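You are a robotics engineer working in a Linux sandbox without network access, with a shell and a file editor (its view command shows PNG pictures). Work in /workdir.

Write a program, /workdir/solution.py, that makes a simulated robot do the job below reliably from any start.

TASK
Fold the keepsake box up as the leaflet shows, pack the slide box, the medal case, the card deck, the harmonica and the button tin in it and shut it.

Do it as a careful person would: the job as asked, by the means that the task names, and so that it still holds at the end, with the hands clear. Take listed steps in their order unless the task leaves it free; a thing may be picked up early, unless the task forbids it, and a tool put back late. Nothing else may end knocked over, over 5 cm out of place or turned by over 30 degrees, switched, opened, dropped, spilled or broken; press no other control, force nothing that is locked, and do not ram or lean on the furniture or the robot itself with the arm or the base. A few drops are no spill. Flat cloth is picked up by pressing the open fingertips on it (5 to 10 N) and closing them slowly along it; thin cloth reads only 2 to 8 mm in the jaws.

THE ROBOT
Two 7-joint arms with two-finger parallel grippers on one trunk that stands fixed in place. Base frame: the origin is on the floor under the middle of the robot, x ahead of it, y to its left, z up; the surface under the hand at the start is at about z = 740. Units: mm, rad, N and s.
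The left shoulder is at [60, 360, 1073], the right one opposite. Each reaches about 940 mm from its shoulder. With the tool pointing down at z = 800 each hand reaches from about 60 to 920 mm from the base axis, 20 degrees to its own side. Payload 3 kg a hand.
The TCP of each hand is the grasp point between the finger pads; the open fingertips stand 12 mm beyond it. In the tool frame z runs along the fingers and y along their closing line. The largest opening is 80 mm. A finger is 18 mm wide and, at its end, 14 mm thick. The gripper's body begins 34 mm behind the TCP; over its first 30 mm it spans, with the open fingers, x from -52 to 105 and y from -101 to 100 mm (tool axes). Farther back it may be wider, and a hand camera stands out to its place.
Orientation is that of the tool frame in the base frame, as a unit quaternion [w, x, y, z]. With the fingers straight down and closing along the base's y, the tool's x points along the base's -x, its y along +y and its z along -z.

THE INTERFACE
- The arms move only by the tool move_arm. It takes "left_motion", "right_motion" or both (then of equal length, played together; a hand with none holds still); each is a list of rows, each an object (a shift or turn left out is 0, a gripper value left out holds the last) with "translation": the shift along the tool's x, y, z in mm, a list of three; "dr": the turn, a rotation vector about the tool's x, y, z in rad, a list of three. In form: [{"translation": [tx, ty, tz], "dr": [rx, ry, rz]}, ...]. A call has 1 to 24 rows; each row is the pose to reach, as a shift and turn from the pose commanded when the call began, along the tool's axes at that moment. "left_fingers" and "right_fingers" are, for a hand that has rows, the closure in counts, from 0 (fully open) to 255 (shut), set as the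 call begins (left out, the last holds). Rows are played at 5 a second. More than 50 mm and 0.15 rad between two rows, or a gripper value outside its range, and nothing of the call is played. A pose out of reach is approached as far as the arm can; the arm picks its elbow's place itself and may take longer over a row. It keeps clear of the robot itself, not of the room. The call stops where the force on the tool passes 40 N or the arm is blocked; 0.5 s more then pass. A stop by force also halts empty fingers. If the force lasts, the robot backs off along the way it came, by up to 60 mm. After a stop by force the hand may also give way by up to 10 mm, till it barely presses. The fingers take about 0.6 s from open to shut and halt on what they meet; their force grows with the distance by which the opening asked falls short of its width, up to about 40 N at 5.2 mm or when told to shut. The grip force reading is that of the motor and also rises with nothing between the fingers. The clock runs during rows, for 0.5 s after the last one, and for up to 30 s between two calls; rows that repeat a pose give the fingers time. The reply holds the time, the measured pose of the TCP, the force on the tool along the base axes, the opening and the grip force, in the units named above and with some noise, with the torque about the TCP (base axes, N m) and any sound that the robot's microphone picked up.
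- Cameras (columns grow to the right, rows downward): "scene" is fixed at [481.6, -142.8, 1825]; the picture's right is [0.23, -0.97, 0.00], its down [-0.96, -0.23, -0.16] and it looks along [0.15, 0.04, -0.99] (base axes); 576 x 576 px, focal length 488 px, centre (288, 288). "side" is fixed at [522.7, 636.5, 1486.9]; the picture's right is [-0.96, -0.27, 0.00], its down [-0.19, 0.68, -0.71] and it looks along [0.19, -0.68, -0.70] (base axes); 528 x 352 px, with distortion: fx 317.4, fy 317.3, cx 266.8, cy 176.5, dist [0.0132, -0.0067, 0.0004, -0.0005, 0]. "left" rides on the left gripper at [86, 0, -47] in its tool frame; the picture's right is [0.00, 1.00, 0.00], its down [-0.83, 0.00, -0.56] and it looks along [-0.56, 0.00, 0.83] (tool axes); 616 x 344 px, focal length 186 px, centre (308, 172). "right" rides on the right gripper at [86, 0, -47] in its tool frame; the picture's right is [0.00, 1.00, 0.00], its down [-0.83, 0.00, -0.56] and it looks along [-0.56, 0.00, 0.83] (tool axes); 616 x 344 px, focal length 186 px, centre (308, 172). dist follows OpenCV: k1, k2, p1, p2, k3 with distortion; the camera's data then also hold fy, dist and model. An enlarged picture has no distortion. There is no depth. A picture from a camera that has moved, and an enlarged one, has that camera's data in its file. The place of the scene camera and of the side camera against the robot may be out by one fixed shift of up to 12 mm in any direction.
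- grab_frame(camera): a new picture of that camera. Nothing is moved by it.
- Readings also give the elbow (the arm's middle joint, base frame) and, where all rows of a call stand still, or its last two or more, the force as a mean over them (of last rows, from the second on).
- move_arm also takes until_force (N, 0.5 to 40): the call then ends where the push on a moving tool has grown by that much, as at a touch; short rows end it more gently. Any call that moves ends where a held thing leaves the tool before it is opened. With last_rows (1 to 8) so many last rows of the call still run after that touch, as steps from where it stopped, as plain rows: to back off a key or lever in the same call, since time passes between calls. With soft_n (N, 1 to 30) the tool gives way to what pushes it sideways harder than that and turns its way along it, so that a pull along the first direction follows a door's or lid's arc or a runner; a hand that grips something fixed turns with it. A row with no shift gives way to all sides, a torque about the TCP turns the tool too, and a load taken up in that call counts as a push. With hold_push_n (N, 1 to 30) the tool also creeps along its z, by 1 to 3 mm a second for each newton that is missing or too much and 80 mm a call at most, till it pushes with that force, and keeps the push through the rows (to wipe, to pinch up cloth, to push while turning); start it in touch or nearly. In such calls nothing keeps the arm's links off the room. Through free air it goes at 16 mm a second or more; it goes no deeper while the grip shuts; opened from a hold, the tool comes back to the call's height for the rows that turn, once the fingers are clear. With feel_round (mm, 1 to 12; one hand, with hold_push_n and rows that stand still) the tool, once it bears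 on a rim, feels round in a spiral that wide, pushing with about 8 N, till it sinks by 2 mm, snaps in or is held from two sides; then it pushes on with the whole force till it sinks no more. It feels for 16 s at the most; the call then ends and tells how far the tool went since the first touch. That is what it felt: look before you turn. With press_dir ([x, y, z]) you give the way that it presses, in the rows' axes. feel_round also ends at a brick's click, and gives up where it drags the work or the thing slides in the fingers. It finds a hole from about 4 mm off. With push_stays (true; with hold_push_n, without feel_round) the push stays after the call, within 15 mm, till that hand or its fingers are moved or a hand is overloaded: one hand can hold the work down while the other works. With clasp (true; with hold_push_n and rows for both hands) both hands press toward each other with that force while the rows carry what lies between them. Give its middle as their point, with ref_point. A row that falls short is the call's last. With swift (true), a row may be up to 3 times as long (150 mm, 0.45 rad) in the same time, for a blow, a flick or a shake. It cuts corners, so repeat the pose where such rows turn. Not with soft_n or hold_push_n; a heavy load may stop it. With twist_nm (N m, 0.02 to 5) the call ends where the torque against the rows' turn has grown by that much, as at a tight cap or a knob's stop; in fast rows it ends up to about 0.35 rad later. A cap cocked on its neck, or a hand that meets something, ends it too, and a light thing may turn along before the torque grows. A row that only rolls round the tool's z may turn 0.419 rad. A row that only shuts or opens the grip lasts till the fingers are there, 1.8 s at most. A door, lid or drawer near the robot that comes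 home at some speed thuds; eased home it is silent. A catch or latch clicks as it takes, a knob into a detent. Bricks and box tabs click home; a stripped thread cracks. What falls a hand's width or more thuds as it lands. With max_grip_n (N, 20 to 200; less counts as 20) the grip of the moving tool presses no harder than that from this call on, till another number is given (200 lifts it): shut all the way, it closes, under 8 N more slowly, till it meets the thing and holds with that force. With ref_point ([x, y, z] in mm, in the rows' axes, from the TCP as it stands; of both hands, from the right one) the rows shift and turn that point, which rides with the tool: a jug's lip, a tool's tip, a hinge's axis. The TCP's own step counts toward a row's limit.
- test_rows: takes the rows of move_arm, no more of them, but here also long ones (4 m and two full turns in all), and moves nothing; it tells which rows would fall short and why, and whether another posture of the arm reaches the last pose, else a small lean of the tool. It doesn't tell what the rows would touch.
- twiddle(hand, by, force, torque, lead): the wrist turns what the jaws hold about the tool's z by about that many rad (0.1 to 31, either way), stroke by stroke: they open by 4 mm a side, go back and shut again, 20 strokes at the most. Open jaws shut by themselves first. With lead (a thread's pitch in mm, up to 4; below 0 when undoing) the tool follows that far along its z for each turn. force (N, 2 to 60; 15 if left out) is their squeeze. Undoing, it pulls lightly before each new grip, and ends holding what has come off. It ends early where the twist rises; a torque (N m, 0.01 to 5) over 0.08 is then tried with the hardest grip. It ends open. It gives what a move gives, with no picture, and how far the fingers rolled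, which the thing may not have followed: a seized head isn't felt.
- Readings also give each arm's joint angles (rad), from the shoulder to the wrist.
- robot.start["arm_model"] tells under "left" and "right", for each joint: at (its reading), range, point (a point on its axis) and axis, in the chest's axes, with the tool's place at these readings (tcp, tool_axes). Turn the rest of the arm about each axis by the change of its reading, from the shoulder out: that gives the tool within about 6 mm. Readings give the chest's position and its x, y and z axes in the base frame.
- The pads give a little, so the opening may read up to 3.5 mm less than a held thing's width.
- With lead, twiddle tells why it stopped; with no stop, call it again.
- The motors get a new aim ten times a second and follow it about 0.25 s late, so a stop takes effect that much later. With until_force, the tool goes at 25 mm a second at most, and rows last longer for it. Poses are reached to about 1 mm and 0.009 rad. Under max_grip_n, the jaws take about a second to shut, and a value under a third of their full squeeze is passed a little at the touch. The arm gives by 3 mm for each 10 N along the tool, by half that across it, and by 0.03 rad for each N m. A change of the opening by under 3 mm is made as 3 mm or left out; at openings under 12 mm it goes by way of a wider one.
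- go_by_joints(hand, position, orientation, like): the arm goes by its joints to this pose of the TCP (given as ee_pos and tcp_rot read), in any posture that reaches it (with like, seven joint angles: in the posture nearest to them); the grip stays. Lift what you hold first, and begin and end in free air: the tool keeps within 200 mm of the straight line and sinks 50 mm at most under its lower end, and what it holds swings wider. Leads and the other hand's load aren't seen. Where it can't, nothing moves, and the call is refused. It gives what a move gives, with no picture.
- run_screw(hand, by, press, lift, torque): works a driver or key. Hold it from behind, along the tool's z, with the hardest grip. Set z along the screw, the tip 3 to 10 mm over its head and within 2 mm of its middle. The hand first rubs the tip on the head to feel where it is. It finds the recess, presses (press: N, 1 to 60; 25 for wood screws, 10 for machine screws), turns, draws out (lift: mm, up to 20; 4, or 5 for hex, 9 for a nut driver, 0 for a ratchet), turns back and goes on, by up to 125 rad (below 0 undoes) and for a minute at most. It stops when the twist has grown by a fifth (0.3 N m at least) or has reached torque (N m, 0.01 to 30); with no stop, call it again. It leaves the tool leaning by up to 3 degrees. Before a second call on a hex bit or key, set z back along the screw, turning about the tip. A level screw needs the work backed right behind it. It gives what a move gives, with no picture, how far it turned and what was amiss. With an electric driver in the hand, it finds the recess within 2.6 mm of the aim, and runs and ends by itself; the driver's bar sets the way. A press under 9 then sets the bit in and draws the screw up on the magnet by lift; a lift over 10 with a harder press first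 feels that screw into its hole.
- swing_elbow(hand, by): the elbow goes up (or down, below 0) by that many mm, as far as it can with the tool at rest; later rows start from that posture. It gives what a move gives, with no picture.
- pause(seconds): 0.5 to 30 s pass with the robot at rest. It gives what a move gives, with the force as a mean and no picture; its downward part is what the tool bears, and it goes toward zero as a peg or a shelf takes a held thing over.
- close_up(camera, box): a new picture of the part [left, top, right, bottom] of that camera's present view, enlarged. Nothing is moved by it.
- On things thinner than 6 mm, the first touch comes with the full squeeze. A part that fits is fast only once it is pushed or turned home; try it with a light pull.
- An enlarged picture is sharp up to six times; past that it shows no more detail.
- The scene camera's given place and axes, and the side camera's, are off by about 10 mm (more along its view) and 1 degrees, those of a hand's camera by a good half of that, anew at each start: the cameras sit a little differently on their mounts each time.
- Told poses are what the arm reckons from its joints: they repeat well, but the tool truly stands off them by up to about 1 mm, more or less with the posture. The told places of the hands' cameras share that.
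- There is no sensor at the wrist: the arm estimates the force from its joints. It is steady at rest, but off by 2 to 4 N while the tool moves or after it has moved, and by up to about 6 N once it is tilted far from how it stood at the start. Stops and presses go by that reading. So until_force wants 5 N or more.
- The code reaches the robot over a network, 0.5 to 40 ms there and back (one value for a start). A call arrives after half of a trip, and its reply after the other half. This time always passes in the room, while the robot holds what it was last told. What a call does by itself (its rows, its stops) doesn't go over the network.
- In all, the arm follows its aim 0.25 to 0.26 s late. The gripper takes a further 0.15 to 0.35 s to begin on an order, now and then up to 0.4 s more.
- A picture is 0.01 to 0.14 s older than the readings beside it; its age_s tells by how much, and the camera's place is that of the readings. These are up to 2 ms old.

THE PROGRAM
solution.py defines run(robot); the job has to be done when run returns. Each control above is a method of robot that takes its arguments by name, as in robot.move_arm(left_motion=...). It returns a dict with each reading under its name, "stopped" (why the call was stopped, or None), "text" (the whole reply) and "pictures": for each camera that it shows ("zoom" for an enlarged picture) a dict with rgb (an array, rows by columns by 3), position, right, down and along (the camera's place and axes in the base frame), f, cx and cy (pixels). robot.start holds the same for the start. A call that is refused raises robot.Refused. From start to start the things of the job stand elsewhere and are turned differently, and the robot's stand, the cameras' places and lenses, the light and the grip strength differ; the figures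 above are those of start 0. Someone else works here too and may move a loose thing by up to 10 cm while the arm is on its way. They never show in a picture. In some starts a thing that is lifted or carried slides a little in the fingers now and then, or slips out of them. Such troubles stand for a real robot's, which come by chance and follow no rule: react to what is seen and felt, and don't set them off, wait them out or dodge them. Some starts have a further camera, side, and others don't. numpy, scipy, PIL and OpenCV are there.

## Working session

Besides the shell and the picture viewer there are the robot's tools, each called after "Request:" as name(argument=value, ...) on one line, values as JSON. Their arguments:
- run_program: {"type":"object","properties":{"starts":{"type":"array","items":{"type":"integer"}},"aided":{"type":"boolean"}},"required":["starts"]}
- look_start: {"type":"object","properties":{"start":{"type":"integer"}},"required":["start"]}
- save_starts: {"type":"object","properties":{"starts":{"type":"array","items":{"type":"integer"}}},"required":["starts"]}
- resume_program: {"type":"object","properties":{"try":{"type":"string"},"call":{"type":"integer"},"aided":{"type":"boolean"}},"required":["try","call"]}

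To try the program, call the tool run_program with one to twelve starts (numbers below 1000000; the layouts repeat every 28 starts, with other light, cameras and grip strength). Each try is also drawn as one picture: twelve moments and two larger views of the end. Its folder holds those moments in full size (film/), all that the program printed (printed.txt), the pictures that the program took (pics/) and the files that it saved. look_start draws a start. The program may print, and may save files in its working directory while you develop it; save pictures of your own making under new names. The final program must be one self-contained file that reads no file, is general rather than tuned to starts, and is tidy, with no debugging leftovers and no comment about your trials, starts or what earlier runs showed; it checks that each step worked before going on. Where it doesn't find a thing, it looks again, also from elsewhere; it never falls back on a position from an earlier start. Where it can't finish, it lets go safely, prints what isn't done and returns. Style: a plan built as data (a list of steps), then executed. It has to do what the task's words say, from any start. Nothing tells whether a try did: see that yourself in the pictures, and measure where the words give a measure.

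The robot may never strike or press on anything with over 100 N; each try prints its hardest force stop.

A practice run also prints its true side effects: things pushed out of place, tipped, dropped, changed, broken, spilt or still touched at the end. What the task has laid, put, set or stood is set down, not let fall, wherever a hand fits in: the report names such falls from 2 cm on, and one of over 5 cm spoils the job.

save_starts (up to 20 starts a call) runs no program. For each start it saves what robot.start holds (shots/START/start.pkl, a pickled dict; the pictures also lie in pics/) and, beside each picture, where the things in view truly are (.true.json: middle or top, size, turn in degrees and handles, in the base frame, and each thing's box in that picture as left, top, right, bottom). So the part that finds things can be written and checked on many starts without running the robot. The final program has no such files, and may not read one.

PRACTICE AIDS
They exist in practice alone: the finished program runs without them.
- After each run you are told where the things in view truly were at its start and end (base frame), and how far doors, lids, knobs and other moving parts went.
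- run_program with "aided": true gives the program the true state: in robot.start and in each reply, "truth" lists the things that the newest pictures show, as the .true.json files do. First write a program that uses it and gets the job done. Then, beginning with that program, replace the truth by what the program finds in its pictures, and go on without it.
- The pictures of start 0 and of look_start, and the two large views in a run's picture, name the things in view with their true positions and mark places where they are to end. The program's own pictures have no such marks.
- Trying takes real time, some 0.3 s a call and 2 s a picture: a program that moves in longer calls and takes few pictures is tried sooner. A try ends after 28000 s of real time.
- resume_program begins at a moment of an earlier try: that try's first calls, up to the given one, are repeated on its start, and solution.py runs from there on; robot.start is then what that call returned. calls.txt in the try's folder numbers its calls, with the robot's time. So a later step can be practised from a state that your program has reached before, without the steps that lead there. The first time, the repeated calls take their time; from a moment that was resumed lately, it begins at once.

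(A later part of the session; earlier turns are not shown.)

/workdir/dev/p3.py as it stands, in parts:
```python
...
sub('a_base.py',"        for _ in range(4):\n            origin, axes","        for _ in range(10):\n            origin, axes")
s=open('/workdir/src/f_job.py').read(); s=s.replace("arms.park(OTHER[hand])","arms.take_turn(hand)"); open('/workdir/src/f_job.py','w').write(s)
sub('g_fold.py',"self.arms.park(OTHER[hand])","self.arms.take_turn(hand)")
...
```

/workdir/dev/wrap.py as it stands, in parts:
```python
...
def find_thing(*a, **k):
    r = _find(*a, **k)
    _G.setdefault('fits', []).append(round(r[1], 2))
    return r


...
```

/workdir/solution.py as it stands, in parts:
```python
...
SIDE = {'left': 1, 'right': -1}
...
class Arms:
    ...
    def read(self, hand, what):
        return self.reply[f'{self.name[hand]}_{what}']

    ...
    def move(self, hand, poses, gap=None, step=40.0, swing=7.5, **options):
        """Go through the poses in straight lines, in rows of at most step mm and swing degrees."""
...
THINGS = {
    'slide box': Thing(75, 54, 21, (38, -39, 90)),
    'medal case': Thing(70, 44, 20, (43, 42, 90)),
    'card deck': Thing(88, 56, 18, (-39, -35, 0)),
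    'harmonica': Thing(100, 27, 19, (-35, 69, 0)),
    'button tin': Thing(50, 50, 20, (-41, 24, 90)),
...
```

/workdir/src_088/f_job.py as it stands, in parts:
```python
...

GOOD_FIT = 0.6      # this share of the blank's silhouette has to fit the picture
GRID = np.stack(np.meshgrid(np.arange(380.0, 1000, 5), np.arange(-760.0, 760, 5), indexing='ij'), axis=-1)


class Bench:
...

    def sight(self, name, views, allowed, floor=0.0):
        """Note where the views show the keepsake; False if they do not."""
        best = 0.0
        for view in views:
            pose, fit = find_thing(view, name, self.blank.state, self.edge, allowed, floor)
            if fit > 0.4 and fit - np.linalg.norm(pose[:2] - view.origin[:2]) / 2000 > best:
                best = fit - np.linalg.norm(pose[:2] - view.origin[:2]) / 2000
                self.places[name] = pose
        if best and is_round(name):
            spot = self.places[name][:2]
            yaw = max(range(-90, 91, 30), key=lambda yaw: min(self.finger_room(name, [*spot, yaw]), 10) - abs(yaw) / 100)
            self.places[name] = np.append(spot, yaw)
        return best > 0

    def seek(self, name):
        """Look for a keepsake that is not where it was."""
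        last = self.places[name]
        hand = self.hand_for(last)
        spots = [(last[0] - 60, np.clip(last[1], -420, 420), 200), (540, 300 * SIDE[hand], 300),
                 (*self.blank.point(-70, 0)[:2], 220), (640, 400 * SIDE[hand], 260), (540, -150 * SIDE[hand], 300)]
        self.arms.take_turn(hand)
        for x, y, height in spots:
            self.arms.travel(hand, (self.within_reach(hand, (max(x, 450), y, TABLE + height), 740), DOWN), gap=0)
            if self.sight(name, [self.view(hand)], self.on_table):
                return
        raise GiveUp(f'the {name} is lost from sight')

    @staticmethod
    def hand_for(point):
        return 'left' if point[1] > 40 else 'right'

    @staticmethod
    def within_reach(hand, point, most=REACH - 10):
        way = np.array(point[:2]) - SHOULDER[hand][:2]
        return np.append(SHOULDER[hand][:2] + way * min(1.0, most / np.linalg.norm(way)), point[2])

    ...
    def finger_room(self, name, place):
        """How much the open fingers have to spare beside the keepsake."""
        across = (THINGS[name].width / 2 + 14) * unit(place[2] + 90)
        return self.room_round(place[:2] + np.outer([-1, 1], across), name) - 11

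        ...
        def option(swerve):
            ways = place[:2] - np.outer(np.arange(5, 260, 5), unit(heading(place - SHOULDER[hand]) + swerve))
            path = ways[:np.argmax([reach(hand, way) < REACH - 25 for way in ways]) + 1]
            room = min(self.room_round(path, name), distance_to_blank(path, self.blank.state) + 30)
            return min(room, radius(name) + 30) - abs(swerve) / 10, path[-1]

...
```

```bash
cd /workdir; rm -rf src_107; cp -r src src_107; python3 - <<'E'
p='src/f_job.py'
s=open(p).read()
a=s.index("    def sight(self, name, views")
b=s.index("    def seek(self, name):")
s=s[:a]+'''    def sight(self, name, views, allowed, floor=0.0):
        """Note where the views show the keepsake, and return how well it fits there: 0 if they do not show it."""
        options = []
        for view in views:
            pose, fit = find_thing(view, name, self.blank.state, self.edge, allowed, floor)
            if fit > 0.4:
                options.append((fit - np.linalg.norm(pose[:2] - view.origin[:2]) / 2000, fit, pose))
        if not options:
            return 0.0
        _, fit, place = max(options, key=lambda option: option[0])
        if THINGS[name].is_round:
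            room = {yaw: min(self.finger_room(name, [*place[:2], yaw]), 10) - abs(yaw) / 100
                    for yaw in range(-90, 91, 30)}
            place = np.append(place[:2], max(room, key=room.get))
        self.places[name] = place
        return fit

    def sight_below(self, hand, name, allowed, floor):
        """Sight a keepsake that the hand is over; where glare makes it unclear from there, also from round about."""
        position, rotation = self.arms.aim[hand]
        views = [self.view(hand)]
        fit = self.sight(name, views, allowed, floor)
        for shift in ((0, -120 * SIDE[hand], 10), (-70, -60 * SIDE[hand], 60)):
            if fit < CLEAR_FIT:
                self.arms.move(hand, [(self.within_reach(hand, position + shift), rotation)])
                views.append(self.view(hand))
                fit = self.sight(name, views, allowed, floor)
        if len(views) > 1:
            self.arms.move(hand, [(position, rotation)])
        return fit > 0

'''+s[b:]
s=s.replace('''GOOD_FIT = 0.6      # this share of the blank's silhouette has to fit the picture
''','''GOOD_FIT = 0.6      # this share of the blank's silhouette has to fit the picture
CLEAR_FIT = 0.7     # a keepsake that fits its picture less well is looked at from elsewhere, too
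''')
open(p,'w').write(s)
E
cat src/[a-g]_*.py > solution.py; awk 'length>120' solution.py; python3 -m pyflakes solution.py 2>&1 | head; sed -n 220,270p dev/wrap.py; cat dev/mk.py; cat dev/hov.py
```

```text
python3.13: No module named pyflakes
        for h in HANDS:
            job.cameras[h].__dict__.update(saved['cams'][h])
        titles = [s[0] for s in PLAN]
        first = titles.index(FROM or saved['title'])
    t0 = time.time()
    for number, (title, action, *arguments) in enumerate(PLAN):
        if number < first:
            continue
        _save(job, number)
        if UNTIL and title.startswith(UNTIL):
            print('until', title, f'call {proxy.n} t {proxy.t:.0f} real {time.time() - t0:.0f}'); return
        _log('STEP', number, title, f'(real {time.time() - t0:.0f})')
        try:
            _carry(job, getattr(Job, action.__name__), arguments)
        except (GiveUp, robot.Refused) as why:
            _log('GAVE UP', why)
            print('GAVE UP', title, why, f'call {proxy.n} t {proxy.t:.0f}')
            job.let_go()
            return
        except Exception:
            _log('CRASH', traceback.format_exc())
            print('CRASH', title, traceback.format_exc()[-400:])
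            return
    _log('DONE', _tstr())
    print('DONE', f'call {proxy.n} t {proxy.t:.0f} real {time.time() - t0:.0f}')
"""mk.py [until=TITLE] [cheat=1] [resume=RUN:STEPNO] [from=TITLE] [extra=file] -> solution.py with the dev wrapper"""
import sys,glob,pickle,base64,py_compile
a=dict(x.split('=',1) for x in sys.argv[1:])
src=''.join(open(f).read() for f in sorted(glob.glob('/workdir/src/[a-z]_*.py')))
def records(d):
    out=[]
    with open(d+'/rec.pkl','rb') as f:
        while True:
            try: out.append(pickle.load(f))
            except EOFError: return out
res=''
if 'resume' in a:
    rs=[]
    for part in a['resume'].split(','):
        run,step=part.split(':')
        d=(glob.glob(f'/workdir/runs/{run}') or glob.glob(f'/workdir/runs/{run}*'))[0]
        rec=records(d)
        r=[r for r in rec if r['kind']=='step' and r['number']==int(step)][0]
        print('resume',d.split('/')[-1],'call',r['n'],r['title'])
        rs.append(r)
    res=base64.b64encode(pickle.dumps(rs)).decode()
head=f"\n\nUNTIL={a.get('until','')!r}\nCHEAT={int(a.get('cheat',0))}\nFROM={a.get('from','')!r}\nRESUME={res!r}\n"
head+=open('/workdir/dev/trace.py').read()
extra=open('/workdir/dev/'+a['extra']).read() if 'extra' in a else ''
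open(a.get('out','/workdir/solution.py'),'w').write(src+head+open('/workdir/dev/wrap.py').read()+extra)
py_compile.compile(a.get('out','/workdir/solution.py'),doraise=True)


def _hover_all(self):
    arms = self.arms
    for name in THINGS:
        place = self.places[name].copy()
        hand, floor = self.hand_for(place), self.floor_at(place)
        arms.take_turn(hand)
        if reach(hand, place) > REACH:
            spot = self.within_reach(hand, (*place[:2], TABLE + 120), 750)
            pose = spot, rz(heading(place - SHOULDER[hand])) @ DOWN
        else:
            pose = raised(self.grasp_pose(hand, place, floor), 90)
        arms.travel(hand, pose, gap=min(80, THINGS[name].width + 18))
        self.sight(name, [self.view(hand)], near(place, 130), floor)
        if name in ('harmonica', 'button tin'):
            for yaw, shift in ((15, (0, 0, 0)), (-15, (0, 0, 0)), (0, (0, -120 * SIDE[hand], 10)), (0, (-70, -60 * SIDE[hand], 60))):
                arms.move(hand, [(self.within_reach(hand, pose[0] + shift), rz(yaw) @ pose[1])])
                self.places[name] = place.copy()
                self.sight(name, [self.view(hand)], near(place, 130), floor)
        self.places[name] = place


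Job._hover_all = _hover_all
PLAN.insert(4, ('hover all', Job._hover_all))
```

```bash
cd /workdir; python3 - <<'E'
p='src/f_job.py'
s=open(p).read()
old='''        _, fit, place = max(options, key=lambda option: option[0])
        if THINGS[name].is_round:
            room = {yaw: min(self.finger_room(name, [*place[:2], yaw]), 10) - abs(yaw) / 100
                    for yaw in range(-90, 91, 30)}
            place = np.append(place[:2], max(room, key=room.get))
        self.places[name] = place
        return fit
'''
new='''        _, fit, self.places[name] = max(options, key=lambda option: option[0])
        if THINGS[name].is_round:
            spot = self.places[name][:2]
            room = {yaw: min(self.finger_room(name, [*spot, yaw]), 10) - abs(yaw) / 100 for yaw in range(-90, 91, 30)}
            self.places[name] = np.append(spot, max(room, key=room.get))
        return fit
'''
assert old in s
open(p,'w').write(s.replace(old,new))
E
python3 dev/mk.py; df -h /workdir | tail -1
```

```text
/dev/vda        252G  2.1G   80G   3% /
```

Request:
run_program(starts=[14,53,200,201,202,203,204,205,206,207,208,209], aided=true)

```text
start 14: the program ran to its end; ended at 1813 s after 1385 calls; force stops 5, the hardest at 50 N; side effects: none; picture: runs/108_start14/film.png
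truly, at the start (base frame, mm): keepsake box middle [668.0, -116.0, 741.0], turned 13.0 degrees; slide box middle [597.0, 376.0, 750.0], turned 9.0 degrees; keepsake box inside top [668.0, -114.0, 743.0], turned 13.0 degrees; medal case middle [707.0, 365.0, 750.0], turned -75.0 degrees; card deck middle [542.0, -477.0, 749.0], turned -50.0 degrees; harmonica middle [780.0, -373.0, 749.0], turned -4.0 degrees; button tin middle [845.0, -484.0, 750.0], turned 66.0 degrees; keepsake box left lid wing middle [493.0, 113.0, 741.0], turned to 0.0 degrees (shut 90.0, open 0.0); keepsake box left front ear middle [575.0, -274.0, 741.0], turned to -0.0 degrees (shut 90.0, open 0.0); keepsake box left back ear middle [514.0, -17.0, 741.0], turned to 0.0 degrees (shut 90.0, open 0.0); keepsake box inner wall middle [712.0, -300.0, 741.0], turned to 0.0 degrees (shut 90.0, open 0.0); keepsake box wall top middle [705.0, -272.0, 741.0], turned to -0.0 degrees (shut 90.0, open 0.0); keepsake box lid middle [608.0, 137.0, 741.0], turned to 0.0 degrees (shut 90.0, open 0.0); keepsake box front wall middle [699.0, -244.0, 741.0], turned to -0.0 degrees (shut 90.0, open 0.0); keepsake box back wall middle [637.0, 13.0, 741.0], turned to -0.0 degrees (shut 90.0, open 0.0); keepsake box lid flap middle [580.0, 256.0, 741.0], turned to 0.0 degrees (shut 90.0, open 0.0)
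truly, at the end (base frame, mm): keepsake box middle [621.0, -214.0, 741.0], turned 0.0 degrees; slide box middle [662.0, -253.0, 753.0], turned -91.0 degrees; keepsake box inside top [621.0, -212.0, 743.0], turned 0.0 degrees; medal case middle [663.0, -170.0, 753.0], turned -91.0 degrees; card deck middle [583.0, -247.0, 752.0], turned 0.0 degrees; harmonica middle [587.0, -144.0, 752.0], turned -1.0 degrees; button tin middle [579.0, -186.0, 753.0], turned 155.0 degrees; keepsake box left front ear middle [548.0, -317.0, 767.0], turned to 89.6 degrees (shut 90.0, open 0.0); keepsake box left side middle [519.0, -214.0, 767.0], turned to 89.6 degrees (shut 90.0, open 0.0); keepsake box left lid wing middle [526.0, -210.0, 772.0], turned to 94.6 degrees (shut 90.0, open 0.0); keepsake box wall top middle [621.0, -318.0, 793.0], turned to 89.6 degrees (shut 90.0, open 0.0); keepsake box front wall middle [621.0, -321.0, 767.0], turned to 89.4 degrees (shut 90.0, open 0.0); keepsake box lid flap middle [621.0, -309.0, 770.0], turned to 86.9 degrees (shut 90.0, open 0.0); keepsake box inner wall middle [621.0, -314.0, 767.0], turned to 89.6 degrees (shut 90.0, open 0.0); keepsake box lid middle [621.0, -207.0, 792.0], turned to 92.8 degrees (shut 90.0, open 0.0); keepsake box right front ear middle [693.0, -318.0, 767.0], turned to 89.6 degrees (shut 90.0, open 0.0)
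truly, parts that move: keepsake box left lid wing turns from 90 (shut) to 0 (open) degrees: 0 at the start, 0 to 159.9 on the way, 94.6 at the end; keepsake box left front ear turns from 90 (shut) to 0 (open) degrees: -0 at the start, -75.9 to 144.9 on the way, 89.6 at the end; keepsake box left back ear turns from 90 (shut) to 0 (open) degrees: 0 at the start, -76.3 to 152.2 on the way, 89.4 at the end; keepsake box inner wall turns from 90 (shut) to 0 (open) degrees: 0 at the start, -6.4 to 99.7 on the way, 89.6 at the end; keepsake box wall top turns from 90 (shut) to 0 (open) degrees: -0 at the start, -0.2 to 103.1 on the way, 89.6 at the end; keepsake box lid turns from 90 (shut) to 0 (open) degrees: 0 at the start, -2.1 to 92.8 on the way, 92.8 at the end; keepsake box front wall turns from 90 (shut) to 0 (open) degrees: -0 at the start, -0.1 to 90.5 on the way, 89.4 at the end; keepsake box back wall turns from 90 (shut) to 0 (open) degrees: -0 at the start, -0.2 to 90.5 on the way, 87.6 at the end
DONE call 1385 t 1813 real 2048

start 53: the program ran to its end; ended at 1802 s after 1294 calls; force stops 1, the hardest at 40 N; side effects: none; picture: runs/108_start53/film.png
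truly, at the start (base frame, mm): keepsake box middle [665.0, 14.0, 741.0], turned 22.0 degrees; slide box middle [756.0, 361.0, 750.0], turned -108.0 degrees; keepsake box inside top [664.0, 15.0, 743.0], turned 22.0 degrees; medal case middle [764.0, 517.0, 750.0], turned -43.0 degrees; card deck middle [513.0, -311.0, 749.0], turned 94.0 degrees; harmonica middle [701.0, -331.0, 749.0], turned -74.0 degrees; button tin middle [860.0, -268.0, 750.0], turned 147.0 degrees; keepsake box left lid wing middle [458.0, 214.0, 741.0], turned to 0.0 degrees (shut 90.0, open 0.0); keepsake box lid middle [568.0, 254.0, 741.0], turned to 0.0 degrees (shut 90.0, open 0.0); keepsake box left back ear middle [498.0, 88.0, 741.0], turned to 0.0 degrees (shut 90.0, open 0.0); keepsake box back wall middle [616.0, 136.0, 741.0], turned to -0.0 degrees (shut 90.0, open 0.0); keepsake box left front ear middle [597.0, -157.0, 741.0], turned to -0.0 degrees (shut 90.0, open 0.0); keepsake box lid flap middle [522.0, 368.0, 741.0], turned to 0.0 degrees (shut 90.0, open 0.0); keepsake box right lid wing middle [676.0, 301.0, 741.0], turned to 0.0 degrees (shut 90.0, open 0.0); keepsake box left side middle [547.0, -34.0, 741.0], turned to 0.0 degrees (shut 90.0, open 0.0); keepsake box right back ear middle [734.0, 183.0, 741.0], turned to 0.0 degrees (shut 90.0, open 0.0)
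truly, at the end (base frame, mm): keepsake box middle [619.0, -209.0, 741.0], turned 0.0 degrees; slide box middle [659.0, -248.0, 753.0], turned 90.0 degrees; keepsake box inside top [619.0, -207.0, 743.0], turned 0.0 degrees; medal case middle [663.0, -165.0, 753.0], turned -90.0 degrees; card deck middle [580.0, -243.0, 752.0], turned -1.0 degrees; harmonica middle [583.0, -140.0, 752.0], turned 0.0 degrees; button tin middle [580.0, -184.0, 753.0], turned -123.0 degrees; keepsake box left front ear middle [546.0, -312.0, 767.0], turned to 89.6 degrees (shut 90.0, open 0.0); keepsake box left side middle [517.0, -208.0, 767.0], turned to 89.4 degrees (shut 90.0, open 0.0); keepsake box left lid wing middle [524.0, -205.0, 771.0], turned to 95.3 degrees (shut 90.0, open 0.0); keepsake box wall top middle [619.0, -312.0, 793.0], turned to 89.8 degrees (shut 90.0, open 0.0); keepsake box front wall middle [619.0, -316.0, 767.0], turned to 89.4 degrees (shut 90.0, open 0.0); keepsake box inner wall middle [619.0, -309.0, 767.0], turned to 89.4 degrees (shut 90.0, open 0.0); keepsake box lid flap middle [619.0, -304.0, 769.0], turned to 86.8 degrees (shut 90.0, open 0.0); keepsake box lid middle [619.0, -202.0, 791.0], turned to 93.0 degrees (shut 90.0, open 0.0); keepsake box right front ear middle [691.0, -313.0, 767.0], turned to 89.6 degrees (shut 90.0, open 0.0)
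truly, parts that move: keepsake box left lid wing turns from 90 (shut) to 0 (open) degrees: 0 at the start, 0 to 162.9 on the way, 95.3 at the end; keepsake box lid turns from 90 (shut) to 0 (open) degrees: 0 at the start, -2.1 to 93 on the way, 93 at the end; keepsake box left back ear turns from 90 (shut) to 0 (open) degrees: 0 at the start, -76.4 to 149 on the way, 89.4 at the end; keepsake box back wall turns from 90 (shut) to 0 (open) degrees: -0 at the start, -0.2 to 90.5 on the way, 87.6 at the end; keepsake box left front ear turns from 90 (shut) to 0 (open) degrees: -0 at the start, -75.9 to 143.4 on the way, 89.6 at the end; keepsake box lid flap turns from 90 (shut) to 0 (open) degrees: 0 at the start, 0 to 111.1 on the way, 86.8 at the end; keepsake box right lid wing turns from 90 (shut) to 0 (open) degrees: 0 at the start, 0 to 164.4 on the way, 95.7 at the end; keepsake box left side turns from 90 (shut) to 0 (open) degrees: 0 at the start, 0 to 161.6 on the way, 89.4 at the end
DONE call 1294 t 1802 real 2069

start 200: the program ran to its end; ended at 1795 s after 1331 calls; force stops 3, the hardest at 40 N; side effects: none; picture: runs/108_start200/film.png
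truly, at the start (base frame, mm): keepsake box middle [668.0, -31.0, 741.0], turned 21.0 degrees; slide box middle [533.0, 497.0, 750.0], turned -84.0 degrees; keepsake box inside top [667.0, -30.0, 743.0], turned 21.0 degrees; medal case middle [787.0, 420.0, 750.0], turned 131.0 degrees; card deck middle [508.0, -417.0, 749.0], turned -95.0 degrees; harmonica middle [592.0, -393.0, 749.0], turned -106.0 degrees; button tin middle [616.0, -288.0, 750.0], turned -158.0 degrees; keepsake box left front ear middle [596.0, -200.0, 741.0], turned to -0.0 degrees (shut 90.0, open 0.0); keepsake box lid middle [576.0, 211.0, 741.0], turned to 0.0 degrees (shut 90.0, open 0.0); keepsake box back wall middle [621.0, 92.0, 741.0], turned to -0.0 degrees (shut 90.0, open 0.0); keepsake box right lid wing middle [684.0, 256.0, 741.0], turned to 0.0 degrees (shut 90.0, open 0.0); keepsake box left lid wing middle [465.0, 173.0, 741.0], turned to 0.0 degrees (shut 90.0, open 0.0); keepsake box lid flap middle [532.0, 325.0, 741.0], turned to 0.0 degrees (shut 90.0, open 0.0); keepsake box right back ear middle [740.0, 137.0, 741.0], turned to 0.0 degrees (shut 90.0, open 0.0); keepsake box left back ear middle [502.0, 47.0, 741.0], turned to 0.0 degrees (shut 90.0, open 0.0); keepsake box inner wall middle [735.0, -208.0, 741.0], turned to 0.0 degrees (shut 90.0, open 0.0)
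truly, at the end (base frame, mm): keepsake box middle [618.0, -215.0, 741.0], turned -1.0 degrees; slide box middle [657.0, -253.0, 753.0], turned -91.0 degrees; keepsake box inside top [618.0, -214.0, 743.0], turned -1.0 degrees; medal case middle [662.0, -174.0, 753.0], turned 89.0 degrees; card deck middle [580.0, -249.0, 752.0], turned 180.0 degrees; harmonica middle [586.0, -146.0, 752.0], turned 179.0 degrees; button tin middle [580.0, -189.0, 753.0], turned -100.0 degrees; keepsake box left front ear middle [545.0, -318.0, 767.0], turned to 89.6 degrees (shut 90.0, open 0.0); keepsake box left side middle [517.0, -214.0, 767.0], turned to 89.6 degrees (shut 90.0, open 0.0); keepsake box left lid wing middle [524.0, -210.0, 771.0], turned to 98.5 degrees (shut 90.0, open 0.0); keepsake box wall top middle [617.0, -319.0, 793.0], turned to 89.9 degrees (shut 90.0, open 0.0); keepsake box front wall middle [617.0, -322.0, 767.0], turned to 89.4 degrees (shut 90.0, open 0.0); keepsake box inner wall middle [617.0, -315.0, 767.0], turned to 89.3 degrees (shut 90.0, open 0.0); keepsake box lid flap middle [617.0, -311.0, 770.0], turned to 86.8 degrees (shut 90.0, open 0.0); keepsake box lid middle [618.0, -208.0, 792.0], turned to 92.9 degrees (shut 90.0, open 0.0); keepsake box right front ear middle [689.0, -320.0, 767.0], turned to 89.6 degrees (shut 90.0, open 0.0)
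truly, parts that move: keepsake box left front ear turns from 90 (shut) to 0 (open) degrees: -0 at the start, -75.9 to 142.8 on the way, 89.6 at the end; keepsake box lid turns from 90 (shut) to 0 (open) degrees: 0 at the start, -2.3 to 92.9 on the way, 92.9 at the end; keepsake box back wall turns from 90 (shut) to 0 (open) degrees: -0 at the start, -0.2 to 90.5 on the way, 87.6 at the end; keepsake box right lid wing turns from 90 (shut) to 0 (open) degrees: 0 at the start, 0 to 166.3 on the way, 97.9 at the end; keepsake box left lid wing turns from 90 (shut) to 0 (open) degrees: 0 at the start, 0 to 165.9 on the way, 98.5 at the end; keepsake box lid flap turns from 90 (shut) to 0 (open) degrees: 0 at the start, 0 to 106.9 on the way, 86.8 at the end; keepsake box right back ear turns from 90 (shut) to 0 (open) degrees: 0 at the start, -78.3 to 151.2 on the way, 89.5 at the end; keepsake box left back ear turns from 90 (shut) to 0 (open) degrees: 0 at the start, -76.3 to 150.1 on the way, 89.4 at the end
DONE call 1331 t 1795 real 2061

start 201: the program ran to its end; ended at 1847 s after 1439 calls; force stops 2, the hardest at 47 N; side effects: none; picture: runs/108_start201/film.png
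truly, at the start (base frame, mm): keepsake box middle [604.0, -97.0, 741.0], turned -6.0 degrees; slide box middle [520.0, 317.0, 750.0], turned -32.0 degrees; keepsake box inside top [604.0, -95.0, 743.0], turned -6.0 degrees; medal case middle [684.0, 371.0, 750.0], turned -71.0 degrees; card deck middle [502.0, -373.0, 749.0], turned -84.0 degrees; harmonica middle [858.0, -383.0, 749.0], turned 59.0 degrees; button tin middle [606.0, -476.0, 750.0], turned -9.0 degrees; keepsake box inner wall middle [585.0, -285.0, 741.0], turned to 0.0 degrees (shut 90.0, open 0.0); keepsake box wall top middle [588.0, -257.0, 741.0], turned to -0.0 degrees (shut 90.0, open 0.0); keepsake box front wall middle [591.0, -228.0, 741.0], turned to -0.0 degrees (shut 90.0, open 0.0); keepsake box left front ear middle [464.0, -216.0, 741.0], turned to -0.0 degrees (shut 90.0, open 0.0); keepsake box right front ear middle [717.0, -241.0, 741.0], turned to -0.0 degrees (shut 90.0, open 0.0); keepsake box left back ear middle [490.0, 47.0, 741.0], turned to 0.0 degrees (shut 90.0, open 0.0); keepsake box left lid wing middle [512.0, 176.0, 741.0], turned to 0.0 degrees (shut 90.0, open 0.0); keepsake box left side middle [477.0, -84.0, 741.0], turned to 0.0 degrees (shut 90.0, open 0.0); keepsake box back wall middle [616.0, 35.0, 741.0], turned to -0.0 degrees (shut 90.0, open 0.0)
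truly, at the end (base frame, mm): keepsake box middle [623.0, -211.0, 741.0], turned 0.0 degrees; slide box middle [662.0, -246.0, 753.0], turned -90.0 degrees; medal case middle [666.0, -169.0, 753.0], turned -90.0 degrees; card deck middle [583.0, -245.0, 752.0], turned 179.0 degrees; harmonica middle [588.0, -141.0, 752.0], turned 0.0 degrees; button tin middle [583.0, -186.0, 753.0], turned 81.0 degrees; keepsake box left front ear middle [550.0, -314.0, 767.0], turned to 89.6 degrees (shut 90.0, open 0.0); keepsake box left side middle [521.0, -211.0, 767.0], turned to 89.4 degrees (shut 90.0, open 0.0); keepsake box left lid wing middle [527.0, -207.0, 771.0], turned to 92.7 degrees (shut 90.0, open 0.0); keepsake box wall top middle [623.0, -314.0, 793.0], turned to 89.6 degrees (shut 90.0, open 0.0); keepsake box front wall middle [623.0, -318.0, 767.0], turned to 89.4 degrees (shut 90.0, open 0.0); keepsake box inner wall middle [623.0, -311.0, 767.0], turned to 89.6 degrees (shut 90.0, open 0.0); keepsake box lid flap middle [623.0, -306.0, 769.0], turned to 86.7 degrees (shut 90.0, open 0.0); keepsake box lid middle [623.0, -204.0, 791.0], turned to 93.0 degrees (shut 90.0, open 0.0); keepsake box right front ear middle [695.0, -314.0, 767.0], turned to 89.6 degrees (shut 90.0, open 0.0); keepsake box left back ear middle [550.0, -107.0, 767.0], turned to 89.5 degrees (shut 90.0, open 0.0)
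truly, parts that move: keepsake box inner wall turns from 90 (shut) to 0 (open) degrees: 0 at the start, -6.2 to 108.4 on the way, 89.6 at the end; keepsake box wall top turns from 90 (shut) to 0 (open) degrees: -0 at the start, -0.2 to 102.7 on the way, 89.6 at the end; keepsake box front wall turns from 90 (shut) to 0 (open) degrees: -0 at the start, -0.1 to 90.6 on the way, 89.4 at the end; keepsake box left front ear turns from 90 (shut) to 0 (open) degrees: -0 at the start, -75.3 to 142.1 on the way, 89.6 at the end; keepsake box right front ear turns from 90 (shut) to 0 (open) degrees: -0 at the start, -76.9 to 144.9 on the way, 89.6 at the end; keepsake box left back ear turns from 90 (shut) to 0 (open) degrees: 0 at the start, -75.7 to 150.2 on the way, 89.5 at the end; keepsake box left lid wing turns from 90 (shut) to 0 (open) degrees: 0 at the start, 0 to 161.3 on the way, 92.7 at the end; keepsake box left side turns from 90 (shut) to 0 (open) degrees: 0 at the start, 0 to 161.3 on the way, 89.4 at the end
DONE call 1439 t 1847 real 2080

start 202: the program ran to its end; ended at 1707 s after 1307 calls; force stops 1, the hardest at 41 N; side effects: none; picture: runs/108_start202/film.png
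truly, at the start (base frame, mm): keepsake box middle [662.0, -60.0, 741.0], turned 18.0 degrees; slide box middle [568.0, 487.0, 750.0], turned 12.0 degrees; keepsake box inside top [662.0, -58.0, 743.0], turned 18.0 degrees; medal case middle [788.0, 392.0, 750.0], turned -133.0 degrees; card deck middle [542.0, -384.0, 749.0], turned -47.0 degrees; harmonica middle [697.0, -488.0, 749.0], turned 52.0 degrees; button tin middle [748.0, -371.0, 750.0], turned -124.0 degrees; keepsake box left front ear middle [584.0, -226.0, 741.0], turned to -0.0 degrees (shut 90.0, open 0.0); keepsake box inner wall middle [723.0, -240.0, 741.0], turned to 0.0 degrees (shut 90.0, open 0.0); keepsake box lid middle [580.0, 186.0, 741.0], turned to 0.0 degrees (shut 90.0, open 0.0); keepsake box wall top middle [714.0, -213.0, 741.0], turned to -0.0 degrees (shut 90.0, open 0.0); keepsake box right lid wing middle [691.0, 226.0, 741.0], turned to 0.0 degrees (shut 90.0, open 0.0); keepsake box front wall middle [704.0, -186.0, 741.0], turned to -0.0 degrees (shut 90.0, open 0.0); keepsake box back wall middle [621.0, 65.0, 741.0], turned to -0.0 degrees (shut 90.0, open 0.0); keepsake box right back ear middle [741.0, 105.0, 741.0], turned to 0.0 degrees (shut 90.0, open 0.0); keepsake box lid flap middle [542.0, 302.0, 741.0], turned to 0.0 degrees (shut 90.0, open 0.0)
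truly, at the end (base frame, mm): keepsake box middle [622.0, -209.0, 741.0], turned 0.0 degrees; slide box middle [661.0, -248.0, 753.0], turned -90.0 degrees; keepsake box inside top [622.0, -207.0, 743.0], turned 0.0 degrees; medal case middle [665.0, -168.0, 753.0], turned 90.0 degrees; card deck middle [583.0, -244.0, 752.0], turned 0.0 degrees; harmonica middle [589.0, -140.0, 752.0], turned 0.0 degrees; button tin middle [581.0, -183.0, 753.0], turned -33.0 degrees; keepsake box left front ear middle [549.0, -312.0, 767.0], turned to 89.6 degrees (shut 90.0, open 0.0); keepsake box left side middle [520.0, -209.0, 767.0], turned to 89.4 degrees (shut 90.0, open 0.0); keepsake box left lid wing middle [526.0, -205.0, 771.0], turned to 93.0 degrees (shut 90.0, open 0.0); keepsake box wall top middle [622.0, -312.0, 793.0], turned to 89.8 degrees (shut 90.0, open 0.0); keepsake box front wall middle [622.0, -315.0, 767.0], turned to 89.4 degrees (shut 90.0, open 0.0); keepsake box inner wall middle [622.0, -308.0, 767.0], turned to 89.4 degrees (shut 90.0, open 0.0); keepsake box lid flap middle [622.0, -304.0, 768.0], turned to 86.5 degrees (shut 90.0, open 0.0); keepsake box lid middle [622.0, -201.0, 791.0], turned to 93.2 degrees (shut 90.0, open 0.0); keepsake box right front ear middle [694.0, -312.0, 767.0], turned to 89.6 degrees (shut 90.0, open 0.0)
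truly, parts that move: keepsake box left front ear turns from 90 (shut) to 0 (open) degrees: -0 at the start, -76.2 to 143.4 on the way, 89.6 at the end; keepsake box inner wall turns from 90 (shut) to 0 (open) degrees: 0 at the start, -5.9 to 99.8 on the way, 89.4 at the end; keepsake box lid turns from 90 (shut) to 0 (open) degrees: 0 at the start, -2.1 to 93.2 on the way, 93.2 at the end; keepsake box wall top turns from 90 (shut) to 0 (open) degrees: -0 at the start, -0.2 to 104.2 on the way, 89.8 at the end; keepsake box right lid wing turns from 90 (shut) to 0 (open) degrees: 0 at the start, 0 to 164.4 on the way, 96.2 at the end; keepsake box front wall turns from 90 (shut) to 0 (open) degrees: -0 at the start, -0.1 to 90.6 on the way, 89.4 at the end; keepsake box back wall turns from 90 (shut) to 0 (open) degrees: -0 at the start, -0.2 to 90.5 on the way, 87.6 at the end; keepsake box right back ear turns from 90 (shut) to 0 (open) degrees: 0 at the start, -78 to 151.8 on the way, 89.5 at the end
DONE call 1307 t 1707 real 1952

start 203: the program ran to its end; ended at 1855 s after 1379 calls; force stops 5, the hardest at 46 N; side effects: none; picture: runs/108_start203/film.png
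truly, at the start (base frame, mm): keepsake box middle [644.0, -73.0, 741.0], turned -16.0 degrees; slide box middle [607.0, 364.0, 750.0], turned 142.0 degrees; keepsake box inside top [644.0, -71.0, 743.0], turned -16.0 degrees; medal case middle [882.0, 461.0, 750.0], turned -152.0 degrees; card deck middle [563.0, -369.0, 749.0], turned -25.0 degrees; harmonica middle [747.0, -418.0, 749.0], turned 15.0 degrees; button tin middle [903.0, -253.0, 750.0], turned 36.0 degrees; keepsake box inner wall middle [592.0, -255.0, 741.0], turned to 0.0 degrees (shut 90.0, open 0.0); keepsake box wall top middle [600.0, -228.0, 741.0], turned to -0.0 degrees (shut 90.0, open 0.0); keepsake box front wall middle [608.0, -200.0, 741.0], turned to -0.0 degrees (shut 90.0, open 0.0); keepsake box right front ear middle [730.0, -235.0, 741.0], turned to -0.0 degrees (shut 90.0, open 0.0); keepsake box left front ear middle [485.0, -166.0, 741.0], turned to -0.0 degrees (shut 90.0, open 0.0); keepsake box left lid wing middle [603.0, 212.0, 741.0], turned to 0.0 degrees (shut 90.0, open 0.0); keepsake box left back ear middle [557.0, 89.0, 741.0], turned to 0.0 degrees (shut 90.0, open 0.0); keepsake box lid middle [715.0, 177.0, 741.0], turned to 0.0 degrees (shut 90.0, open 0.0); keepsake box back wall middle [680.0, 54.0, 741.0], turned to -0.0 degrees (shut 90.0, open 0.0)
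truly, at the end (base frame, mm): keepsake box middle [619.0, -211.0, 741.0], turned 0.0 degrees; slide box middle [657.0, -250.0, 753.0], turned 90.0 degrees; medal case middle [661.0, -171.0, 753.0], turned 90.0 degrees; card deck middle [581.0, -246.0, 752.0], turned 0.0 degrees; harmonica middle [585.0, -141.0, 752.0], turned 0.0 degrees; button tin middle [578.0, -187.0, 753.0], turned 127.0 degrees; keepsake box left front ear middle [546.0, -315.0, 767.0], turned to 89.6 degrees (shut 90.0, open 0.0); keepsake box left side middle [517.0, -211.0, 767.0], turned to 89.9 degrees (shut 90.0, open 0.0); keepsake box left lid wing middle [523.0, -207.0, 772.0], turned to 93.1 degrees (shut 90.0, open 0.0); keepsake box wall top middle [618.0, -315.0, 793.0], turned to 89.7 degrees (shut 90.0, open 0.0); keepsake box front wall middle [618.0, -318.0, 767.0], turned to 89.4 degrees (shut 90.0, open 0.0); keepsake box lid flap middle [619.0, -307.0, 771.0], turned to 87.1 degrees (shut 90.0, open 0.0); keepsake box inner wall middle [618.0, -311.0, 767.0], turned to 89.6 degrees (shut 90.0, open 0.0); keepsake box lid middle [619.0, -204.0, 792.0], turned to 92.6 degrees (shut 90.0, open 0.0); keepsake box right front ear middle [691.0, -315.0, 767.0], turned to 89.6 degrees (shut 90.0, open 0.0); keepsake box left back ear middle [546.0, -108.0, 767.0], turned to 89.5 degrees (shut 90.0, open 0.0)
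truly, parts that move: keepsake box inner wall turns from 90 (shut) to 0 (open) degrees: 0 at the start, -6.4 to 102.4 on the way, 89.6 at the end; keepsake box wall top turns from 90 (shut) to 0 (open) degrees: -0 at the start, -0.2 to 104.7 on the way, 89.7 at the end; keepsake box front wall turns from 90 (shut) to 0 (open) degrees: -0 at the start, -0.1 to 90.6 on the way, 89.4 at the end; keepsake box right front ear turns from 90 (shut) to 0 (open) degrees: -0 at the start, -77.7 to 145.3 on the way, 89.6 at the end; keepsake box left front ear turns from 90 (shut) to 0 (open) degrees: -0 at the start, -76.2 to 144.4 on the way, 89.6 at the end; keepsake box left lid wing turns from 90 (shut) to 0 (open) degrees: 0 at the start, 0 to 159 on the way, 93.1 at the end; keepsake box left back ear turns from 90 (shut) to 0 (open) degrees: 0 at the start, -76.6 to 152.2 on the way, 89.5 at the end; keepsake box lid turns from 90 (shut) to 0 (open) degrees: 0 at the start, -2.1 to 92.6 on the way, 92.6 at the end
DONE call 1379 t 1855 real 2106

start 204: the program ran to its end; ended at 1693 s after 1318 calls; force stops 2, the hardest at 44 N; side effects: none; picture: runs/108_start204/film.png
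truly, at the start (base frame, mm): keepsake box middle [633.0, -10.0, 741.0], turned 8.0 degrees; slide box middle [917.0, 392.0, 750.0], turned -144.0 degrees; keepsake box inside top [633.0, -8.0, 743.0], turned 8.0 degrees; medal case middle [715.0, 524.0, 750.0], turned 117.0 degrees; card deck middle [579.0, -421.0, 749.0], turned 144.0 degrees; harmonica middle [792.0, -394.0, 749.0], turned 56.0 degrees; button tin middle [554.0, -308.0, 750.0], turned 148.0 degrees; keepsake box left front ear middle [526.0, -159.0, 741.0], turned to -0.0 degrees (shut 90.0, open 0.0); keepsake box wall top middle [656.0, -169.0, 741.0], turned to -0.0 degrees (shut 90.0, open 0.0); keepsake box inner wall middle [660.0, -197.0, 741.0], turned to 0.0 degrees (shut 90.0, open 0.0); keepsake box front wall middle [652.0, -141.0, 741.0], turned to -0.0 degrees (shut 90.0, open 0.0); keepsake box lid middle [596.0, 247.0, 741.0], turned to 0.0 degrees (shut 90.0, open 0.0); keepsake box right lid wing middle [712.0, 267.0, 741.0], turned to 0.0 degrees (shut 90.0, open 0.0); keepsake box left side middle [507.0, -28.0, 741.0], turned to 0.0 degrees (shut 90.0, open 0.0); keepsake box back wall middle [614.0, 121.0, 741.0], turned to -0.0 degrees (shut 90.0, open 0.0); keepsake box lid flap middle [579.0, 368.0, 741.0], turned to 0.0 degrees (shut 90.0, open 0.0)
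truly, at the end (base frame, mm): keepsake box middle [618.0, -216.0, 741.0], turned -1.0 degrees; slide box middle [657.0, -253.0, 753.0], turned 89.0 degrees; keepsake box inside top [618.0, -214.0, 743.0], turned -1.0 degrees; medal case middle [662.0, -170.0, 753.0], turned 89.0 degrees; card deck middle [578.0, -249.0, 752.0], turned 179.0 degrees; harmonica middle [587.0, -145.0, 752.0], turned -1.0 degrees; button tin middle [580.0, -190.0, 753.0], turned -122.0 degrees; keepsake box left front ear middle [544.0, -318.0, 767.0], turned to 89.6 degrees (shut 90.0, open 0.0); keepsake box left side middle [517.0, -214.0, 767.0], turned to 89.9 degrees (shut 90.0, open 0.0); keepsake box left lid wing middle [523.0, -211.0, 772.0], turned to 94.5 degrees (shut 90.0, open 0.0); keepsake box wall top middle [617.0, -319.0, 793.0], turned to 89.0 degrees (shut 90.0, open 0.0); keepsake box front wall middle [617.0, -323.0, 767.0], turned to 89.4 degrees (shut 90.0, open 0.0); keepsake box lid flap middle [617.0, -311.0, 771.0], turned to 87.0 degrees (shut 90.0, open 0.0); keepsake box inner wall middle [617.0, -315.0, 768.0], turned to 90.2 degrees (shut 90.0, open 0.0); keepsake box lid middle [618.0, -209.0, 792.0], turned to 92.7 degrees (shut 90.0, open 0.0); keepsake box right front ear middle [689.0, -320.0, 767.0], turned to 89.6 degrees (shut 90.0, open 0.0)
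truly, parts that move: keepsake box left front ear turns from 90 (shut) to 0 (open) degrees: -0 at the start, -75 to 142.3 on the way, 89.6 at the end; keepsake box wall top turns from 90 (shut) to 0 (open) degrees: -0 at the start, -0.2 to 101.6 on the way, 89 at the end; keepsake box inner wall turns from 90 (shut) to 0 (open) degrees: 0 at the start, -6.2 to 108.8 on the way, 90.2 at the end; keepsake box front wall turns from 90 (shut) to 0 (open) degrees: -0 at the start, -0.1 to 90.5 on the way, 89.4 at the end; keepsake box lid turns from 90 (shut) to 0 (open) degrees: 0 at the start, -2.2 to 92.7 on the way, 92.7 at the end; keepsake box right lid wing turns from 90 (shut) to 0 (open) degrees: 0 at the start, 0 to 166 on the way, 97.5 at the end; keepsake box left side turns from 90 (shut) to 0 (open) degrees: 0 at the start, 0 to 161.3 on the way, 89.9 at the end; keepsake box back wall turns from 90 (shut) to 0 (open) degrees: -0 at the start, -0.4 to 90.5 on the way, 87.6 at the end
DONE call 1318 t 1693 real 1928

start 205: the program ran to its end; ended at 1922 s after 1367 calls; force stops 0; side effects: none; picture: runs/108_start205/film.png
truly, at the start (base frame, mm): keepsake box middle [686.0, -140.0, 741.0], turned 17.0 degrees; slide box middle [682.0, 366.0, 750.0], turned 25.0 degrees; keepsake box inside top [685.0, -138.0, 743.0], turned 17.0 degrees; medal case middle [798.0, 274.0, 750.0], turned -54.0 degrees; card deck middle [608.0, -513.0, 749.0], turned -35.0 degrees; harmonica middle [704.0, -427.0, 749.0], turned 4.0 degrees; button tin middle [855.0, -440.0, 750.0], turned 39.0 degrees; keepsake box left lid wing middle [495.0, 76.0, 741.0], turned to 0.0 degrees (shut 90.0, open 0.0); keepsake box left back ear middle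 [525.0, -52.0, 741.0], turned to 0.0 degrees (shut 90.0, open 0.0); keepsake box lid middle [608.0, 107.0, 741.0], turned to 0.0 degrees (shut 90.0, open 0.0); keepsake box lid flap middle [572.0, 224.0, 741.0], turned to 0.0 degrees (shut 90.0, open 0.0); keepsake box back wall middle [646.0, -14.0, 741.0], turned to -0.0 degrees (shut 90.0, open 0.0); keepsake box left side middle [564.0, -178.0, 741.0], turned to 0.0 degrees (shut 90.0, open 0.0)
truly, at the end (base frame, mm): keepsake box middle [618.0, -212.0, 741.0], turned -1.0 degrees; slide box middle [658.0, -250.0, 753.0], turned -90.0 degrees; keepsake box inside top [618.0, -210.0, 743.0], turned -1.0 degrees; medal case middle [661.0, -171.0, 753.0], turned -91.0 degrees; card deck middle [579.0, -244.0, 752.0], turned 0.0 degrees; harmonica middle [585.0, -141.0, 752.0], turned -1.0 degrees; button tin middle [579.0, -185.0, 753.0], turned 129.0 degrees; keepsake box left front ear middle [544.0, -314.0, 767.0], turned to 89.6 degrees (shut 90.0, open 0.0); keepsake box left side middle [516.0, -211.0, 767.0], turned to 89.4 degrees (shut 90.0, open 0.0); keepsake box left lid wing middle [522.0, -207.0, 771.0], turned to 93.8 degrees (shut 90.0, open 0.0); keepsake box wall top middle [616.0, -316.0, 793.0], turned to 85.3 degrees (shut 90.0, open 0.0); keepsake box front wall middle [616.0, -319.0, 767.0], turned to 89.5 degrees (shut 90.0, open 0.0); keepsake box inner wall middle [616.0, -312.0, 768.0], turned to 93.9 degrees (shut 90.0, open 0.0); keepsake box lid flap middle [616.0, -307.0, 769.0], turned to 86.7 degrees (shut 90.0, open 0.0); keepsake box lid middle [618.0, -205.0, 791.0], turned to 93.0 degrees (shut 90.0, open 0.0); keepsake box right front ear middle [689.0, -316.0, 767.0],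 turned to 89.6 degrees (shut 90.0, open 0.0)
truly, parts that move: keepsake box left lid wing turns from 90 (shut) to 0 (open) degrees: 0 at the start, 0 to 160.4 on the way, 93.8 at the end; keepsake box left back ear turns from 90 (shut) to 0 (open) degrees: 0 at the start, -75.3 to 151.7 on the way, 89.6 at the end; keepsake box lid turns from 90 (shut) to 0 (open) degrees: 0 at the start, -2.4 to 93 on the way, 93 at the end; keepsake box lid flap turns from 90 (shut) to 0 (open) degrees: 0 at the start, 0 to 114 on the way, 86.7 at the end; keepsake box back wall turns from 90 (shut) to 0 (open) degrees: -0 at the start, -4.1 to 90.5 on the way, 87.6 at the end; keepsake box left side turns from 90 (shut) to 0 (open) degrees: 0 at the start, 0 to 161.2 on the way, 89.4 at the end; keepsake box right lid wing turns from 90 (shut) to 0 (open) degrees: 0 at the start, 0 to 163.2 on the way, 95.5 at the end; keepsake box left front ear turns from 90 (shut) to 0 (open) degrees: -0 at the start, -74.9 to 145.1 on the way, 89.6 at the end
DONE call 1367 t 1922 real 2172

start 206: the program ran to its end; ended at 1768 s after 1265 calls; force stops 3, the hardest at 40 N; side effects: none; picture: runs/108_start206/film.png
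truly, at the start (base frame, mm): keepsake box middle [622.0, -43.0, 741.0], turned -4.0 degrees; slide box middle [656.0, 464.0, 750.0], turned 52.0 degrees; keepsake box inside top [622.0, -42.0, 743.0], turned -4.0 degrees; medal case middle [811.0, 419.0, 750.0], turned -10.0 degrees; card deck middle [537.0, -503.0, 749.0], turned -175.0 degrees; harmonica middle [652.0, -360.0, 749.0], turned 114.0 degrees; button tin middle [883.0, -291.0, 750.0], turned -138.0 degrees; keepsake box inner wall middle [607.0, -232.0, 741.0], turned to 0.0 degrees (shut 90.0, open 0.0); keepsake box left lid wing middle [524.0, 227.0, 741.0], turned to 0.0 degrees (shut 90.0, open 0.0); keepsake box lid middle [641.0, 215.0, 741.0], turned to 0.0 degrees (shut 90.0, open 0.0); keepsake box wall top middle [610.0, -204.0, 741.0], turned to -0.0 degrees (shut 90.0, open 0.0); keepsake box left front ear middle [485.0, -166.0, 741.0], turned to -0.0 degrees (shut 90.0, open 0.0); keepsake box front wall middle [612.0, -175.0, 741.0], turned to -0.0 degrees (shut 90.0, open 0.0); keepsake box lid flap middle [650.0, 337.0, 741.0], turned to 0.0 degrees (shut 90.0, open 0.0); keepsake box left back ear middle [505.0, 97.0, 741.0], turned to 0.0 degrees (shut 90.0, open 0.0); keepsake box back wall middle [632.0, 88.0, 741.0], turned to -0.0 degrees (shut 90.0, open 0.0)
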